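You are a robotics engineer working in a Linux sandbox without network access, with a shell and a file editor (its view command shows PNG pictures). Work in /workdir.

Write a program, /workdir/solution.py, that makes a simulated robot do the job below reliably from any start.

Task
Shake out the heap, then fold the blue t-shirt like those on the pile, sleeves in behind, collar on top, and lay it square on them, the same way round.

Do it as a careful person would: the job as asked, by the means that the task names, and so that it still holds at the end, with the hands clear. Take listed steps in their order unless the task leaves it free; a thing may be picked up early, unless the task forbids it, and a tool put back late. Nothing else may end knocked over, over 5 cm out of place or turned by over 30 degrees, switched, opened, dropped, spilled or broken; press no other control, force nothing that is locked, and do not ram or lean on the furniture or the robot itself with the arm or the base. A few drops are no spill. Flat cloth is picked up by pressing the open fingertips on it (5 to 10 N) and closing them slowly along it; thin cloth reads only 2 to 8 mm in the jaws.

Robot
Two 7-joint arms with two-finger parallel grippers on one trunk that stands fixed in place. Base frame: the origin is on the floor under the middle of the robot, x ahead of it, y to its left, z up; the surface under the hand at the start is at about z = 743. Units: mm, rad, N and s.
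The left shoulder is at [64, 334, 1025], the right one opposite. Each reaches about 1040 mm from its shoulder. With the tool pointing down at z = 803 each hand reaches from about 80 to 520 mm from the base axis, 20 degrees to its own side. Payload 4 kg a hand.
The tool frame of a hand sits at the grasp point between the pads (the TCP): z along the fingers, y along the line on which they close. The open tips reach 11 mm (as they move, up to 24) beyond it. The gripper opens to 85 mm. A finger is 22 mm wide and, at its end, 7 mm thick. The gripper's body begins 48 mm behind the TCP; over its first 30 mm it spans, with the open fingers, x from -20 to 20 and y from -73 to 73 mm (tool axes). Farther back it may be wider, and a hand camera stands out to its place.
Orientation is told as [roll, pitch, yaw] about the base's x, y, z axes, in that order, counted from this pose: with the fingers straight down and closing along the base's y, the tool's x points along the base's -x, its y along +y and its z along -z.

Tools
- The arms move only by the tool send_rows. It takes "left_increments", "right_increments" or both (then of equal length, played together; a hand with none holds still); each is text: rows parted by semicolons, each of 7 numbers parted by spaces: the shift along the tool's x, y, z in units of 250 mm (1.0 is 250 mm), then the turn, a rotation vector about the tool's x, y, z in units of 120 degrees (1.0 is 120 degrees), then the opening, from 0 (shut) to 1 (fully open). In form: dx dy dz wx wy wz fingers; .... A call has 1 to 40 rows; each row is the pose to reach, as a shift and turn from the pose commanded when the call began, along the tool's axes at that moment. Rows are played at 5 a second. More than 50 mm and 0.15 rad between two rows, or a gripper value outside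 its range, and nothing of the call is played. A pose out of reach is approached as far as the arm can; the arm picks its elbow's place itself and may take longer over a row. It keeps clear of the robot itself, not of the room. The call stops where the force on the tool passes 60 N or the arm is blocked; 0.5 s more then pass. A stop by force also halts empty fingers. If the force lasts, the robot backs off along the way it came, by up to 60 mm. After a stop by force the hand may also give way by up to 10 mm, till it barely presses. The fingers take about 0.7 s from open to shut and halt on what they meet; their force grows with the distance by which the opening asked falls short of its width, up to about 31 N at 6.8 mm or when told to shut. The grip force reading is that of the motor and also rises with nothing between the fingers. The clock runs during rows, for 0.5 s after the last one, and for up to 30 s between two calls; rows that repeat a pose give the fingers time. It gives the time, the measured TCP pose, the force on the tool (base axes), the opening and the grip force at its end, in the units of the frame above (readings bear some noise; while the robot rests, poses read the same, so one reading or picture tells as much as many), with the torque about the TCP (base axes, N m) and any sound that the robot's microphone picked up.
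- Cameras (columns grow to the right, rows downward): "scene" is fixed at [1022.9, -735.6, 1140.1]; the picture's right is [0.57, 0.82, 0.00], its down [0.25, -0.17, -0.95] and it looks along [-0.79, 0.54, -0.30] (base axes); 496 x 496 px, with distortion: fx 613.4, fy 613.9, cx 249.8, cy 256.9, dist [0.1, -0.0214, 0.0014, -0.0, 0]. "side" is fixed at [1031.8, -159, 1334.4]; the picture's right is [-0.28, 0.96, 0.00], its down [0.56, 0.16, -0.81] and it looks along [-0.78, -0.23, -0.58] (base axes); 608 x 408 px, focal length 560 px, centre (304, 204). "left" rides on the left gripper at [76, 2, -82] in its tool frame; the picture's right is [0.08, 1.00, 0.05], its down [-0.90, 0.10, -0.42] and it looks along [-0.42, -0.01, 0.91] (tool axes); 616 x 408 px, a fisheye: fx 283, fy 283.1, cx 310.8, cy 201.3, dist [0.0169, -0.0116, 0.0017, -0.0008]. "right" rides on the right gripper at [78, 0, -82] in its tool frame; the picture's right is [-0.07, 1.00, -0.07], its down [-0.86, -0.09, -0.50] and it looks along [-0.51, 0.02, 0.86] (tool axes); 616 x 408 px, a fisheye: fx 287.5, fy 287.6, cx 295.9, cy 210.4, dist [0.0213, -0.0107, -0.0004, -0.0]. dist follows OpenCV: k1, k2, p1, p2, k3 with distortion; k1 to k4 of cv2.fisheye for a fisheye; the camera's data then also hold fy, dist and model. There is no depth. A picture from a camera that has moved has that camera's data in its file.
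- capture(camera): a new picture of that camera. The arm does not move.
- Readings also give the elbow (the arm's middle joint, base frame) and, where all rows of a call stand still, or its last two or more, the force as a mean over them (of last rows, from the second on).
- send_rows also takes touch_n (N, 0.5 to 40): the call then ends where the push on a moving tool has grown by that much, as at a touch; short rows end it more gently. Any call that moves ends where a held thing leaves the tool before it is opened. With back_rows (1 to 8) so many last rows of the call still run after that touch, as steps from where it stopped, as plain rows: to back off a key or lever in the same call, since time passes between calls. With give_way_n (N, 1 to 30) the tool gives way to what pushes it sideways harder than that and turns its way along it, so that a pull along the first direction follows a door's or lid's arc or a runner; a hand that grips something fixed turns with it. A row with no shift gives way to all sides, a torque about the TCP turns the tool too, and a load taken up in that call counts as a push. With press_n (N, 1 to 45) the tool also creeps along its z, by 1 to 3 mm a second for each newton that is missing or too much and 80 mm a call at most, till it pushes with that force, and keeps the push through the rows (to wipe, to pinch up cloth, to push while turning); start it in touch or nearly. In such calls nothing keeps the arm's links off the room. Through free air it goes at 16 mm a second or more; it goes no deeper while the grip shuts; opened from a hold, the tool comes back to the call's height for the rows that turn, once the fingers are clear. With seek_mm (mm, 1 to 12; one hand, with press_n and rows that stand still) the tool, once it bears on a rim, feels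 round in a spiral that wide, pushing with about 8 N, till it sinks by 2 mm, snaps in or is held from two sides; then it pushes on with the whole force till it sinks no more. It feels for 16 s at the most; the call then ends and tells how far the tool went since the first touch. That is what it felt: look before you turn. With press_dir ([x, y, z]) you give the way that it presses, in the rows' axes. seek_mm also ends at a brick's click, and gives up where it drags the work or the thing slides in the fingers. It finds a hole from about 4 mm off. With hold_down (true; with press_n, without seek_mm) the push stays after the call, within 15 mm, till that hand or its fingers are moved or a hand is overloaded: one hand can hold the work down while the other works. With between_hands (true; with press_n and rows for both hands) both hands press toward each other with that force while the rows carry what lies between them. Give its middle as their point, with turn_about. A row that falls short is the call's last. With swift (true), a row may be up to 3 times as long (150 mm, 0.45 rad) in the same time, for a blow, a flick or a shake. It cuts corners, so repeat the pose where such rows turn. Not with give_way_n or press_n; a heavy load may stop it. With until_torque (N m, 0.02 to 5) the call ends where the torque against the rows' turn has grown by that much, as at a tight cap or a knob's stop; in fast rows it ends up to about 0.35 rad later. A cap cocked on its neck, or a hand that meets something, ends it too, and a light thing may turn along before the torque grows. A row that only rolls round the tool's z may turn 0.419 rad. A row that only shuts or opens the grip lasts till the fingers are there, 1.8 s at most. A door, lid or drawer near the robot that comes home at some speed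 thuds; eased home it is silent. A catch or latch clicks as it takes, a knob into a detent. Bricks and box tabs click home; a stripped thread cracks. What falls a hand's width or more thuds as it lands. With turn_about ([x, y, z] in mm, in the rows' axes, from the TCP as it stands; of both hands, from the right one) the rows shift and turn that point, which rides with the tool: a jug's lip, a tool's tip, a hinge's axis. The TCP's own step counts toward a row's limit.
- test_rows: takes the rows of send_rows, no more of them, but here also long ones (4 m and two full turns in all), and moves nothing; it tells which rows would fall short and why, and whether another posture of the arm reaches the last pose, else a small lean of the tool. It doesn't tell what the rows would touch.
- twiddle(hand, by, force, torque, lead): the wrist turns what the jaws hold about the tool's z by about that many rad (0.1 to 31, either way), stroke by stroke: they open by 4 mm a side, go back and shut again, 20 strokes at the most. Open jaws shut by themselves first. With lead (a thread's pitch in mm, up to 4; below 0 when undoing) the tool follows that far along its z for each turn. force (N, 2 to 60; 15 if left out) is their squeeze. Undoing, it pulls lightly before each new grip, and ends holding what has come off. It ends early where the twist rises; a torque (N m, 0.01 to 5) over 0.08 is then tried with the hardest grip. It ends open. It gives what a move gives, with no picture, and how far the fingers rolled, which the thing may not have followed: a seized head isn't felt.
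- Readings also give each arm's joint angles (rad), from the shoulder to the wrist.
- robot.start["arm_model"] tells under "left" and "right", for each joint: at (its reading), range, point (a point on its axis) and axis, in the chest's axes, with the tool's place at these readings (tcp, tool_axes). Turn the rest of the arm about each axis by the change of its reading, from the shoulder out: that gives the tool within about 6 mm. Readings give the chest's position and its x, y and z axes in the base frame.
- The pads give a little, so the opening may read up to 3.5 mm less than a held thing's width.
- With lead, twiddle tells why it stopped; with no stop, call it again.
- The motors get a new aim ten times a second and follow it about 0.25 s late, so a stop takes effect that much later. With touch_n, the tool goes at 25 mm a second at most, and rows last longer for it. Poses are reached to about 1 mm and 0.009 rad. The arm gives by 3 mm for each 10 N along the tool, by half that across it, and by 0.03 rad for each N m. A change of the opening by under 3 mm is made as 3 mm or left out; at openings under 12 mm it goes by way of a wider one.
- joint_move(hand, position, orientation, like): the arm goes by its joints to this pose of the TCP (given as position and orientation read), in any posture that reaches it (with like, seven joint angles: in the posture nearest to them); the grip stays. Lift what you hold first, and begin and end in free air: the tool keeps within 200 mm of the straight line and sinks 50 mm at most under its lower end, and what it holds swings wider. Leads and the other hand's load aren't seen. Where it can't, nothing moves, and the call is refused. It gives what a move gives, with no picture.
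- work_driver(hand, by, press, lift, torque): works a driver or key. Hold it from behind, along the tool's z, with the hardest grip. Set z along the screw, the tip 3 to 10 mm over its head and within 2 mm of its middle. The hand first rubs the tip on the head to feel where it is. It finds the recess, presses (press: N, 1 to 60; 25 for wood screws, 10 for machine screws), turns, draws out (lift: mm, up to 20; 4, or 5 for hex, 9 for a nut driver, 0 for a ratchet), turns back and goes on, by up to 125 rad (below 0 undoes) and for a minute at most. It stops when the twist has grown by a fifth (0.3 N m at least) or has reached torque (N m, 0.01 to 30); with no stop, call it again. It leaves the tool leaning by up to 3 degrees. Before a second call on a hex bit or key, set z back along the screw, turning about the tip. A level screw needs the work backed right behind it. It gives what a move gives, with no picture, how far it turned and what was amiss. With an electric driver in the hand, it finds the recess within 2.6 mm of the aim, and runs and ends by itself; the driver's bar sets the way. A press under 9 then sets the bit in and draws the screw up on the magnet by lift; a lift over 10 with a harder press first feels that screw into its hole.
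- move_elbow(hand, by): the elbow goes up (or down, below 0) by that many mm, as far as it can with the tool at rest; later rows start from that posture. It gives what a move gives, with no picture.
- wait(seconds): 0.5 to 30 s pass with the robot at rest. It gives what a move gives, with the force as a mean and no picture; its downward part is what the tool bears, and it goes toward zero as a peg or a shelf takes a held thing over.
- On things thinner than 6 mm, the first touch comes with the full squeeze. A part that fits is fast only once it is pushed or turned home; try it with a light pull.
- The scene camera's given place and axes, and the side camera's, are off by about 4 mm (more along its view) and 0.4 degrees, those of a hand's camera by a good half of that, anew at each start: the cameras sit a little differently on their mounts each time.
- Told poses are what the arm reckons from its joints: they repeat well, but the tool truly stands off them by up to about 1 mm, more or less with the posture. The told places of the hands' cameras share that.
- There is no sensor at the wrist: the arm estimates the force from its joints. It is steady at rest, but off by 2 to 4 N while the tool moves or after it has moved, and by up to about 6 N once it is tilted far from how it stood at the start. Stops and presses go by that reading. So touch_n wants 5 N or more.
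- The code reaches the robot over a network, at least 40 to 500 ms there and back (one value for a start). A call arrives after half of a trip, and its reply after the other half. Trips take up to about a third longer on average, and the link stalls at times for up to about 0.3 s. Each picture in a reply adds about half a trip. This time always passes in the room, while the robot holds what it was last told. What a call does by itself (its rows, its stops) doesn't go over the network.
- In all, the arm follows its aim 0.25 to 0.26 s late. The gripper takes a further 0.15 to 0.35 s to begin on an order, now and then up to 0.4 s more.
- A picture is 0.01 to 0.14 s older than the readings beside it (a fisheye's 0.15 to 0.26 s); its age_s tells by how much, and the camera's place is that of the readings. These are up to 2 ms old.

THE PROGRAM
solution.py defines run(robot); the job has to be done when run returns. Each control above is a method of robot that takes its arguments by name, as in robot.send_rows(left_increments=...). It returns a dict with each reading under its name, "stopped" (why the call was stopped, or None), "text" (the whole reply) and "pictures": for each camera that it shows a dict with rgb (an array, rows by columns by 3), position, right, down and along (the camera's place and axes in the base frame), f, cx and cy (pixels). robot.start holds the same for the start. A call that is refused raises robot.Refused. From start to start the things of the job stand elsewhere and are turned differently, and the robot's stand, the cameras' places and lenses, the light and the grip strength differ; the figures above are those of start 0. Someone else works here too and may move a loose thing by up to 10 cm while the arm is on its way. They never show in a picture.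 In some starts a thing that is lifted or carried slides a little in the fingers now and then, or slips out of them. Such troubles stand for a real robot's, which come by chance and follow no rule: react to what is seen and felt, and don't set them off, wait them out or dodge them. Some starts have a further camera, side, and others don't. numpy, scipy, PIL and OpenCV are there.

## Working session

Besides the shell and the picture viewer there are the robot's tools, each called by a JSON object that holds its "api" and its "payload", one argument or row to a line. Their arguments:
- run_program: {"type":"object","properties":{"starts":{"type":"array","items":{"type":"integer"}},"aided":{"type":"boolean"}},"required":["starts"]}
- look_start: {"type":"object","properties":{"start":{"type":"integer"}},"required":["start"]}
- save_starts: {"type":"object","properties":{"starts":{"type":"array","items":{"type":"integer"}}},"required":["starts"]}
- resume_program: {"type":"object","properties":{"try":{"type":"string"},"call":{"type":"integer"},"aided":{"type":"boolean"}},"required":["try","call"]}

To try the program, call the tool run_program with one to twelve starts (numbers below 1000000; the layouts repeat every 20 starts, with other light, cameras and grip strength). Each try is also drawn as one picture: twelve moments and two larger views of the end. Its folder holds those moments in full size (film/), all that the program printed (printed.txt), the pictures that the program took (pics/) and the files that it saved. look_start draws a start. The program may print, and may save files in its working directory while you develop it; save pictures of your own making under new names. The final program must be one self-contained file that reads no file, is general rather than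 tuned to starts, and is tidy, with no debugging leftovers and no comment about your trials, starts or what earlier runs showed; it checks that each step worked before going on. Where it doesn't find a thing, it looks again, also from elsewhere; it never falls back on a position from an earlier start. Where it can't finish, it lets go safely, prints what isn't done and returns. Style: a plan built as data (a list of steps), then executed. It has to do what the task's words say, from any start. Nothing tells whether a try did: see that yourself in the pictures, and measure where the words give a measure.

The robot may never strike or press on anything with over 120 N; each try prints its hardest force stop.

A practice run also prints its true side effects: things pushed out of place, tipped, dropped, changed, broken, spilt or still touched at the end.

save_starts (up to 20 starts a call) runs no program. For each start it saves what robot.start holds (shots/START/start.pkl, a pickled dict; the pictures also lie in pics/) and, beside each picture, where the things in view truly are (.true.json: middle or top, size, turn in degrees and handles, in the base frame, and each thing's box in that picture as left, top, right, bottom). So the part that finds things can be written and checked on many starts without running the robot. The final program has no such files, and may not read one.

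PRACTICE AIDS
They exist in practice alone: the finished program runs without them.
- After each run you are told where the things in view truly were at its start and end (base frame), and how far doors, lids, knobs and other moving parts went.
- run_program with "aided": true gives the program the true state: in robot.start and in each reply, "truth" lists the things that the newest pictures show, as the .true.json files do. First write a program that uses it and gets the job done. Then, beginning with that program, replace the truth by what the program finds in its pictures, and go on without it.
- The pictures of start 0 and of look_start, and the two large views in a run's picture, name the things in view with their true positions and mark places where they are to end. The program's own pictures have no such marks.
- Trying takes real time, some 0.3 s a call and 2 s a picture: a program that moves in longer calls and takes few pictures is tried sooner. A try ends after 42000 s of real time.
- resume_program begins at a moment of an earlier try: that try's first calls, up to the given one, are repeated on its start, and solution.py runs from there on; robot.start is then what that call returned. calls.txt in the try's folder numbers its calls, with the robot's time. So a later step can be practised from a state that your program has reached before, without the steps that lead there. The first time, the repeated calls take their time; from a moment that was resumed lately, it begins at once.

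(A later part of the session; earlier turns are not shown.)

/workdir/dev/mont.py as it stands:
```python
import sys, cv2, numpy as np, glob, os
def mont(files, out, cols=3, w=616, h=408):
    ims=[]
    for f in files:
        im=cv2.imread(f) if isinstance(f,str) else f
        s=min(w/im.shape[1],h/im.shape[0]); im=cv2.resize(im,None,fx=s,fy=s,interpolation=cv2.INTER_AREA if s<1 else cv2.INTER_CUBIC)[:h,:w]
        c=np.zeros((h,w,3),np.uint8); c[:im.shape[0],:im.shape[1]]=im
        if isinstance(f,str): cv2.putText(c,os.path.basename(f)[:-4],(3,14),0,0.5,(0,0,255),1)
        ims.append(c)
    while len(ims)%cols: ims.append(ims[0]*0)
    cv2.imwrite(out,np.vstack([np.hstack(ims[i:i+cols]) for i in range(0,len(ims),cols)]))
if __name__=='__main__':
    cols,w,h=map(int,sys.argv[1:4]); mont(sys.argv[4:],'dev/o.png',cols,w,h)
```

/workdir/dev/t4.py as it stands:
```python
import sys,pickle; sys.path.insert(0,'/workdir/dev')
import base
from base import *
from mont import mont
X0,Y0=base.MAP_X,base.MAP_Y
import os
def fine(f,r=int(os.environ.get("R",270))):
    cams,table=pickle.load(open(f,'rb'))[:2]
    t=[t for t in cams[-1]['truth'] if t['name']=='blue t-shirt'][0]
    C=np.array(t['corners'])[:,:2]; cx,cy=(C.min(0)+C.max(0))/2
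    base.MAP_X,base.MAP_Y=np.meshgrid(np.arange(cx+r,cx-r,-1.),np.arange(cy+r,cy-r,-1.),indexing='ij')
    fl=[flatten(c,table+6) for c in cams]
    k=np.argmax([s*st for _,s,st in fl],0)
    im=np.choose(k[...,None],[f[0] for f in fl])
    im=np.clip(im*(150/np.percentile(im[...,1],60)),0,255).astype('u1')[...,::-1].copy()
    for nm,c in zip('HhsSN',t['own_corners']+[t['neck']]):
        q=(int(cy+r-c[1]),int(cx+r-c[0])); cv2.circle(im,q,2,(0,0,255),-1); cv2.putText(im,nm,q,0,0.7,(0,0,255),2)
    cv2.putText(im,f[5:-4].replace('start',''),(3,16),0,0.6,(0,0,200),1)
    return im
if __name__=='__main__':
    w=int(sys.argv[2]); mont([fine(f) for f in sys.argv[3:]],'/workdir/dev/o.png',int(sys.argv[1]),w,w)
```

View /workdir/dev/o.png

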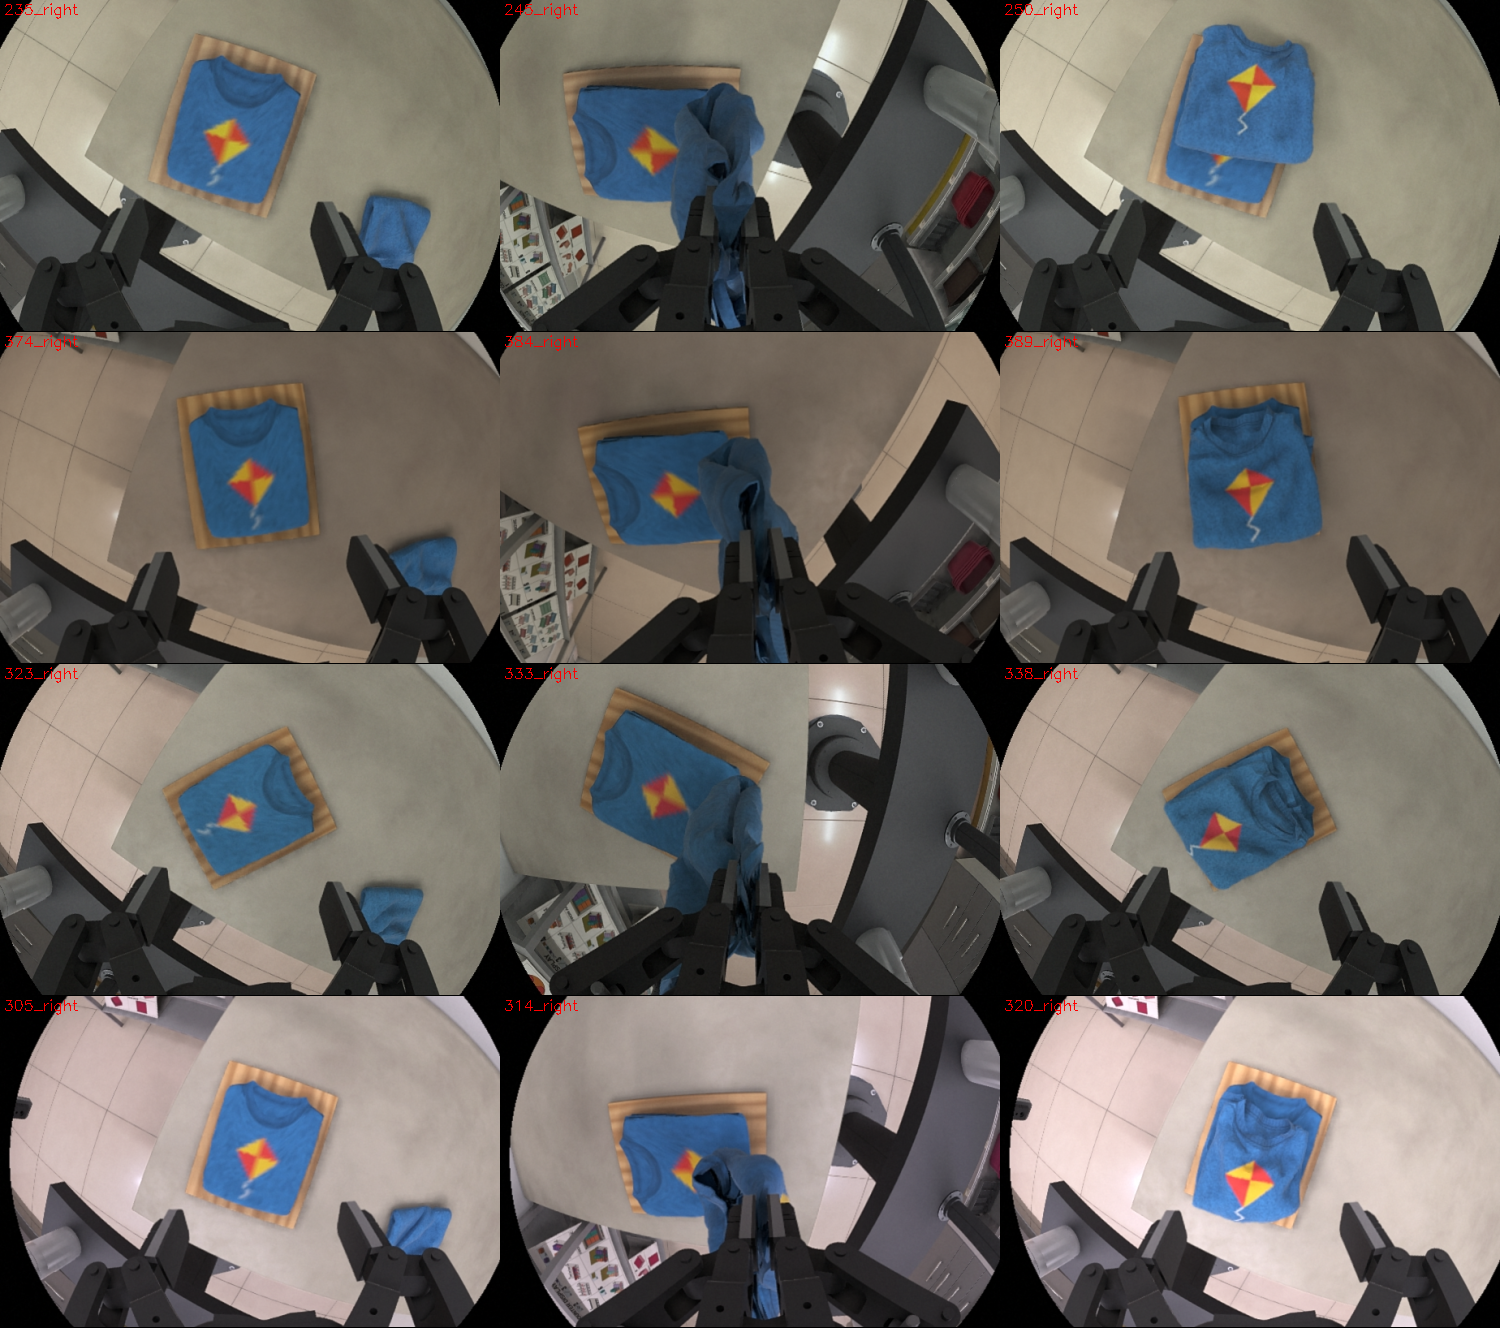

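```bash
cd /workdir; for n in 81 84 85 91 96; do echo "== $n"; grep -B6 'SETBACK the shirt is not in' runs/023_start$n/log.txt | sed 's/ J[-0-9.,]*//g' | cut -c1-190; done
```

```text
== 81
  elbows 0.38 -0.09 None
  161 R1359 l[555, -296, 769] e2 F-1.1 w49.7 r[821, -453, 769] e2 F1.8 w49.9 
  164 R1421 l[555, -296, 734] e3 F4.1 w3.1 r[821, -453, 734] e4 F4.7 w3.6 
  168 R1496 l[566, -358, 1195] e2 F-1.9 w3.1 r[714, -629, 1195] e3 F-2.5 w3.6 
  172 R1602 r[791, -770, 1195] e67 F-1.9 w3.6 stopped in row 13 (right hand): the force on the tool changed by as much as was asked; the
  174 R1636 l[566, -358, 1195] e1 F-2.5 w0.0 r[751, -697, 1195] e2 F-1.2 w3.6 
SETBACK the shirt is not in the fingers
== 84
  182 R1627 l[348, -478, 799] e2 F0.6 w51.5 r[466, -703, 799] e4 F-0.8 w49.7 
  elbows 0.38 0.25 None
  186 R1639 l[348, -478, 764] e3 F-1.6 w51.5 r[466, -703, 764] e4 F0.2 w49.7 
  189 R1703 l[348, -478, 729] e2 F2.9 w7.6 r[466, -703, 729] e4 F7.3 w4.8 
  194 R1805 l[566, -355, 1191] e1 F-1.7 w6.9 r[687, -578, 1191] e2 F-0.4 w4.8 
  196 R1846 r[764, -718, 1191] e125 F0.0 w4.8 stopped in row 4 (left hand): the held thing left the tool; the commanded pose is now the 
SETBACK the shirt is not in the fingers
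== 85
room [ 365.  -423.2] 847.30 17.63
  237 R2083 l[630, -285, 801] e3 F2.0 w38.4 r[397, -356, 801] e7 F-1.4 w38.4 
  elbows 0.26 -0.16 None
  242 R2086 l[630, -285, 766] e3 F2.7 w38.4 r[397, -356, 766] e7 F-1.3 w38.4 
  244 R2130 l[630, -285, 731] e4 F4.6 w2.5 r[397, -356, 731] e5 F10.3 w8.1 
  249 R2225 l[576, -308, 1192] e1 F2.4 w2.8 r[693, -522, 1192] e2 F1.3 w0.0 
SETBACK the shirt is not in the fingers
== 91
  131 R962 l[368, -576, 807] e2 F0.8 w50.4 r[617, -530, 807] e4 F-0.4 w49.3 
  elbows 0.33 0.10 None
  135 R965 l[368, -576, 772] e2 F-0.3 w50.4 r[617, -530, 772] e4 F0.7 w49.3 
  138 R1005 l[368, -576, 737] e3 F3.4 w6.8 r[617, -530, 737] e4 F7.0 w4.3 
  142 R1098 l[566, -407, 1199] e3 F1.3 w6.1 r[687, -630, 1199] e1 F1.1 w3.6 
  145 R1140 r[764, -770, 1199] e118 F-1.4 w3.6 stopped in row 5 (left hand): the held thing left the tool; the commanded pose is now the 
SETBACK the shirt is not in the fingers
--
  188 R1563 l[473, -457, 807] e1 F-0.1 w49.0 r[640, -806, 807] e1 F0.6 w49.3 
  elbows 0.04 0.43 None
  192 R1578 l[473, -457, 772] e1 F1.2 w49.0 r[640, -806, 772] e1 F-0.3 w49.3 
  195 R1654 l[473, -457, 737] e5 F5.2 w6.1 r[640, -806, 737] e2 F4.8 w5.8 
  198 R1734 l[566, -417, 1199] e1 F1.0 w4.7 r[751, -756, 1199] e1 F-1.5 w5.8 
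  202 R1833 r[815, -874, 1199] e39 F1.4 w0.0 stopped in row 13 (right hand): the held thing left the tool; the commanded pose is now th
SETBACK the shirt is not in the fingers
--
  elbows 0.10 0.01 None
  536 R4558 l[532, -414, 772] e3 F0.0 w49.3 r[373, -587, 772] e2 F1.7 w49.0 
  539 R4589 l[532, -414, 737] e4 F3.8 w4.7 r[373, -587, 737] e5 F10.6 w4.0 
  543 R4644 l[566, -422, 1199] e2 F0.5 w4.3 r[678, -628, 1199] e2 F-1.1 w3.6 
  545 R4669 r[755, -769, 1199] e136 F-0.8 w3.2 stopped in row 4 (right hand): the force on the tool changed by as much as was asked; the 
  547 R4686 l[566, -422, 1199] e1 F2.1 w0.0 r[681, -633, 1199] e1 F0.0 w3.6 
SETBACK the shirt is not in the fingers
== 96
  263 R2376 l[647, -251, 809] e3 F-1.3 w38.4 r[822, -429, 809] e5 F-2.2 w38.0 
  elbows -0.00 -0.07 None
  268 R2379 l[647, -251, 774] e3 F-1.5 w38.4 r[822, -429, 774] e5 F-1.1 w38.0 
  270 R2421 l[647, -251, 739] e2 F1.1 w2.0 r[822, -429, 739] e3 F1.6 w4.0 
  274 R2483 l[606, -267, 1200] e2 F0.1 w2.0 r[725, -485, 1200] e2 F-1.5 w4.0 
  280 R2549 r[802, -626, 1200] e39 F-3.9 w0.0 stopped in row 15 (right hand): the held thing left the tool; the commanded pose is now th
SETBACK the shirt is not in the fingers
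```

```bash
cd /workdir; cat > dev/sl.py <<'E'
import glob,re,sys,numpy as np
for f in sorted(sum((glob.glob(f'/workdir/runs/{p}*/log.txt') for p in sys.argv[1:]),[])):
    L=open(f).read().split('\n')
    for i,l in enumerate(L):
        if l.startswith('HOLD') and 'trail' not in l:
            out=[];p=None
            for k in L[i+1:i+14]:
                if k.startswith(('pile','SETBACK')):
                    if k[0]=='S': out.append('SLIP')
                    break
                if k.startswith('width'): out.append('W'+k.split()[1].split('.')[0])
                w=re.findall(r' w([\d.]+)',k); P=re.findall(r'[lr]\[([-\d, ]+)\]',k)
                if w and float(w[0])<20:
                    out.append('/'.join(w[:2]))
                    if p is None and len(P)==2: p=int(np.linalg.norm(np.subtract(*[eval(q) for q in P]))); F=re.findall(r' F([-\d.]+)',k)
            print(f.split('/')[3][-2:],l[5:],p,F,L[i-1].split('(',1)[-1][:5],L[i-1].split('(')[-1][:4],' '.join(out))
E
python3 dev/sl.py 023 | tr -d "'"
```

```text
81 None 0 378 [1.8, 4.7] 0.60  0.16 6.5/3.6 4.1/3.6 3.6 4.1/3.6 4.1/3.6 W419 4.1/3.6
81 None 1 304 [2.6, 6.4] 0.24  0.00 4.1/4.1 2.9/4.1 4.1 2.9/4.1 2.9/4.1 W345 2.9/4.1
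81 3 2 308 [4.1, 4.7] 0.28  0.20 3.1/3.6 3.1/3.6 3.6 0.0/3.6 SLIP
81 None 0 447 [1.2, 4.0] 0.36  0.12 4.8/4.8 3.1/4.8 4.8 3.1/4.8 3.1/4.8 W486 3.1/4.8
81 None 1 258 [2.9, 10.5] 0.28  0.00 4.3/4.3 3.6/4.1 4.1 3.6/4.1 3.6/4.1 W287 3.6/4.1
81 None 0 440 [2.4, 4.9] 0.40  0.12 3.1/3.1 2.9/3.1 3.1 2.9/3.1 2.9/3.1 W502 2.9/2.9
81 1 1 283 [2.0, 5.1] 0.60  0.12 3.6/4.1 3.6/4.1 4.1 3.6/4.1 3.6/4.1 W304 3.6/4.1
81 0 2 243 [1.2, 5.8] 0.64  0.16 1.9/2.4 1.9/2.4 W251 1.9/2.4
84 None 0 301 [-1.0, 5.0] 0.96  0.12 3.7/4.4 3.7/3.9 3.9 3.7/3.9 3.7/3.9 W448 3.7/3.9
84 None 1 203 [-0.5, 6.7] 0.68  0.00 3.7/4.4 3.7/4.4 4.4 3.7/4.4 3.7/4.4 W280 3.7/4.4
84 1 2 254 [2.9, 7.3] 0.48  0.00 7.6/4.8 6.9/4.8 4.8 SLIP
84 None 0 437 [2.3, 3.8] 0.40  0.12 3.7/5.3 3.7/4.4 4.4 3.7/4.4 3.7/4.4 W507 3.7/3.9
84 None 0 433 [1.6, 3.1] 0.32  0.04 4.4/3.2 4.4/3.2 3.2 4.4/3.2 4.4/3.2 W490 4.4/3.2
84 None 1 328 [3.3, 4.9] 0.44  0.00 3.2/4.4 3.2/4.4 4.4 3.2/4.4 3.2/4.4 W361 3.2/4.4
84 0 2 244 [3.2, 4.6] 0.48  0.00 2.3/3.2 2.3/3.2 W251 2.3/3.2
84 0 3 244 [2.7, 9.3] 0.40  0.00 2.3/3.9 2.3/3.2 W251 2.3/3.2
85 None 0 319 [4.7, 3.3] 0.84  0.20 4.7/5.3 4.7/5.3 5.9 4.7/5.6 4.7/5.6 W466 4.7/5.6
85 None 1 258 [3.8, 8.2] 0.72  0.00 4.3/3.7 4.0/3.7 3.7 2.5/3.7 2.5/3.7 W333 2.5/3.7
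85 4 2 328 [3.2, 10.5] 0.24  0.00 5.3/4.3 4.7/3.7 3.7 4.7/3.7 4.7/3.7 W336 4.7/3.7
85 0 3 243 [4.6, 10.3] 0.40  0.00 2.5/8.1 2.8/0.0 SLIP
85 None 0 389 [6.2, 2.5] 0.44  0.08 4.0/7.1 4.0/7.1 7.1 4.0/7.1 4.0/7.1 W441 4.0/6.8
85 None 1 250 [4.7, 6.0] 0.32  0.00 3.7/3.7 3.7/3.7 3.7 3.7/3.7 3.7/3.7 W290 3.7/3.7
85 1 2 249 [6.2, 1.8] 0.36  0.08 4.7/4.3 4.7/4.0 4.7 4.7/4.3 4.7/4.3 W293 4.7/4.0
85 0 3 243 [4.5, 5.4] 0.28  0.12 0.0/3.1 SLIP
85 0 0 243 [5.2, 2.5] 0.32  0.12 1.2/3.1 0.9/3.1 W251 0.9/3.1
85 1 1 265 [4.7, 5.7] 0.52  0.12 3.1/5.9 3.1/5.3 5.3 3.1/5.3 3.1/5.3 W274 3.1/5.3
85 0 2 245 [7.0, 2.2] 0.48  0.20 1.9/5.9 1.9/3.7 W251 1.9/3.7
88 None 0 375 [2.5, 0.8] 0.56  0.04 1.7/3.7 1.7/3.7 3.7 1.7/3.7 1.7/3.7 W472 1.7/3.7
88 None 0 408 [1.2, 3.2] 0.48  0.08 2.7/3.7 2.7/3.7 3.7 2.7/3.7 2.7/3.7 W501 2.7/3.7
88 None 1 246 [3.8, 4.3] 0.64  0.00 3.1/3.1 3.1/3.1 3.1 3.1/3.1 3.1/3.1 W291 3.1/3.1
88 0 2 243 [4.9, 3.3] 0.52  0.12 1.7/2.7 1.7/2.7 W251 1.7/2.7
88 0 3 245 [3.2, 7.2] 0.44  0.00 2.7/4.1 2.4/4.1 W252 2.4/3.7
88 1 4 273 [0.9, 5.1] 0.44  0.12 2.7/3.1 2.7/3.1 3.1 2.7/3.1 2.7/3.1 W307 2.7/3.1
88 0 5 244 [3.1, 2.3] 0.64  0.20 1.7/3.1 1.7/3.1 W251 1.7/3.1
89 None 0 386 [1.4, 4.6] 0.44  0.08 3.6/4.0 3.6/4.0 4.0 3.6/4.0 3.6/4.0 W439 3.6/3.6
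89 None 1 255 [3.7, 5.8] 0.44  0.00 3.3/4.0 3.3/3.6 3.6 3.3/3.6 3.3/3.6 W273 3.3/3.6
89 3 2 264 [3.8, 3.8] 0.40  0.16 2.6/3.3 2.6/3.3 3.3 2.6/3.3 2.6/3.3 W376 2.6/3.3
89 1 3 276 [2.9, 12.1] 0.36  0.00 2.6/4.0 2.6/3.6 4.0 2.6/3.6 2.6/3.6 W278 2.6/3.6
89 0 4 244 [2.2, 5.1] 0.52  0.20 2.0/2.6 2.0/2.6 W251 1.7/2.6
91 None 0 375 [4.2, 6.0] 0.72  0.16 7.2/4.3 4.0/4.3 4.3 3.2/4.3 2.5/4.3 W412 2.5/4.3
91 None 1 253 [3.4, 7.0] 0.84  0.00 6.8/4.3 6.1/3.6 3.6 SLIP
91 None 0 386 [5.2, 4.8] 0.60  0.12 6.1/5.8 4.7/5.8 0.0 SLIP
91 None 0 306 [4.6, 13.9] 1.04  0.00 4.0/7.6 3.2/6.8 6.5 3.2/6.5 3.2/6.5 W452 3.2/6.1
91 None 1 250 [3.5, 6.6] 0.76  0.00 4.0/6.1 3.6/4.3 4.3 3.6/4.3 3.6/4.3 W266 3.6/4.3
91 None 0 382 [4.0, 4.6] 0.80  0.28 7.6/5.8 7.2/5.0 5.0 6.8/5.0 6.8/5.0 W461 6.5/5.0
91 None 1 254 [4.6, 6.5] 0.68  0.00 7.9/3.6 7.6/3.6 3.6 7.6/3.6 7.6/3.6 W274 7.6/3.6
91 3 2 210 [6.2, 10.8] 0.76  0.00 4.0/4.3 3.6/4.0 4.3 3.6/4.0 3.6/4.0 W313 3.6/4.0
91 1 3 234 [3.8, 10.6] 0.56  0.00 4.7/4.0 4.3/3.6 3.2 0.0/3.6 SLIP
92 None 0 378 [4.2, 2.2] 0.32  0.12 2.5/4.0 2.1/4.0 4.0 0.8/4.0 0.8/4.0 W483 0.8/4.0
92 None 0 446 [4.8, 1.2] 0.20  0.08 4.4/2.9 4.4/2.9 2.9 4.4/2.9 4.4/2.9 W507 4.4/2.9
92 None 1 274 [4.4, 3.2] 0.24  0.00 4.0/4.8 4.0/4.4 4.4 4.0/4.4 4.0/4.4 W287 4.0/4.4
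92 3 2 290 [5.5, 5.2] 0.36  0.00 3.6/5.1 3.2/4.8 4.0 3.2/3.6 3.2/3.6 W349 3.6/3.6
92 1 3 230 [6.9, 7.0] 0.16  0.00 4.0/4.8 4.0/4.4 4.4 4.0/4.4 4.0/4.4 W245 4.0/4.4
92 0 4 243 [5.6, 4.6] 0.36  0.28 2.1/2.9 2.1/2.9 W251 2.1/2.9
94 None 0 472 [2.3, 5.9] 0.56  0.44 3.1/5.2 3.1/4.8 4.8 3.1/4.8 3.1/4.8 W507 3.1/3.1
94 None 1 196 [3.6, 9.2] 0.44  0.00 2.7/4.0 2.3/4.0 4.0 2.3/4.0 2.3/4.0 W202 2.3/4.0
94 1 2 249 [4.7, 7.6] 0.44  0.16 3.6/3.6 2.3/3.6 3.6 2.3/3.6 2.3/3.6 W271 2.3/3.6
94 4 3 325 [2.1, 10.8] 0.32  0.00 3.6/4.8 3.6/4.4 4.8 3.6/4.4 3.6/4.4 W357 4.0/4.4
94 0 4 243 [2.7, 8.7] 0.88  0.00 2.1/4.0 2.1/3.6 W251 2.1/3.1
96 None 0 387 [3.8, 1.7] 0.52  0.16 4.0/4.4 4.0/4.4 4.4 4.0/4.4 4.0/4.4 W456 4.0/4.4
96 None 1 200 [5.4, 6.6] 0.40  0.00 4.0/3.6 4.0/3.2 3.2 4.0/3.2 4.0/3.2 W210 4.0/3.2
96 1 2 193 [2.7, 6.6] 0.40  0.00 8.0/6.0 8.0/4.4 4.4 8.0/4.4 8.0/4.4 W192 7.6/4.4
96 1 3 189 [4.5, 5.9] 0.36  0.00 4.0/4.0 3.6/4.0 4.0 3.6/4.0 3.6/4.0 W211 3.6/4.0
96 2 4 249 [1.1, 1.6] 0.36  0.24 2.0/4.0 2.0/4.0 0.0 SLIP
96 None 0 270 [4.9, 6.1] 0.48  0.00 2.4/3.6 2.4/3.6 3.6 2.4/3.6 2.4/3.6 W371 2.4/3.2
96 1 1 264 [2.3, 4.9] 0.40  0.04 4.0/5.6 4.0/4.8 4.8 4.0/4.8 4.0/4.8 W272 4.0/4.8
96 4 2 289 [4.9, 4.4] 0.32  0.00 3.6/4.4 3.6/4.0 4.0 3.6/4.0 3.6/4.0 W323 3.6/4.0
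96 0 3 243 [2.0, 6.5] 0.60  0.00 2.4/4.0 2.4/3.6 W251 2.4/3.6
97 None 0 378 [2.1, 3.6] 0.48  0.12 2.4/6.0 2.4/6.0 6.0 2.4/6.0 2.4/6.0 W412 2.4/6.0
97 None 1 258 [3.9, 5.8] 0.32  0.00 3.6/4.0 3.6/3.6 4.0 3.6/4.0 3.6/4.0 W274 3.6/3.6
97 3 2 292 [3.6, 4.1] 0.36  0.28 2.8/3.2 2.8/3.2 3.2 2.4/3.2 2.4/3.2 W346 2.8/3.2
97 1 3 269 [3.1, 10.1] 0.40  0.00 2.4/4.4 2.4/4.0 4.0 2.4/4.0 2.4/4.0 W289 2.4/4.0
97 0 4 244 [2.8, 3.9] 0.64  0.36 1.6/2.8 1.6/2.4 W251 1.6/2.4
98 None 0 337 [0.6, 2.6] 0.76  0.20 3.5/4.5 3.5/4.0 4.5 3.5/4.0 3.5/4.0 W409 3.5/4.0
98 1 1 265 [3.2, 8.8] 0.48  0.00 4.0/4.5 3.5/4.0 4.0 3.5/4.0 3.5/4.0 W272 3.5/4.0
98 0 2 246 [1.7, 4.2] 0.36  0.12 2.0/2.5 2.0/2.0 W252 2.0/2.0
98 0 3 243 [3.0, 5.5] 0.24  0.00 4.5/4.5 2.8/4.0 W251 2.8/4.0
99 None 0 327 [5.8, 8.5] 0.68  0.20 4.1/6.0 3.6/5.3 5.3 3.6/5.3 3.6/5.3 W411 3.6/4.4
99 None 1 301 [8.0, 8.1] 0.44  0.00 5.3/5.3 5.3/4.8 5.3 5.3/4.8 5.3/4.8 W387 4.8/4.8
99 None 2 272 [4.1, 7.2] 0.56  0.00 4.4/4.1 4.1/3.6 3.6 4.1/3.6 4.1/3.6 W313 4.1/3.6
99 None 3 293 [3.4, 6.3] 0.24  0.08 3.2/4.8 3.2/4.1 4.1 3.2/4.1 3.2/4.1 W305 3.2/4.1
99 3 4 228 [4.8, 9.4] 0.52  0.00 4.1/4.8 3.6/4.4 4.8 3.6/4.8 3.6/4.8 W287 3.6/4.4
99 1 5 255 [4.0, 11.6] 0.12  0.00 5.3/4.1 4.4/3.6 3.6 4.4/3.6 4.4/3.6 W255 4.4/3.6
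99 0 6 242 [2.6, 7.0] 0.40  0.04 2.7/2.7 2.7/2.7 W251 2.7/2.4
99 1 7 252 [3.7, 6.7] 0.44  0.08 4.1/4.1 4.1/4.4 4.4 4.1/4.4 4.1/4.4 W257 4.1/4.4
99 1 8 245 [4.9, 5.9] 0.32  0.00 6.8/3.6 6.5/3.6 3.6 6.5/3.6 6.5/3.6 W256 6.5/3.6
99 2 9 247 [3.4, 11.3] 0.16  0.00 3.2/5.6 3.2/3.2 3.2 3.2/3.2 3.2/3.2 W315 3.2/3.2
```

```bash
cd /workdir; R=300 python3 dev/t4.py 4 400 runs/023_start99/map{07,08,09,10,11,12,13}.pkl runs/023_start96/map{05,06,07}.pkl runs/023_start88/map{09,10}.pkl
```

```text
(no output)
```

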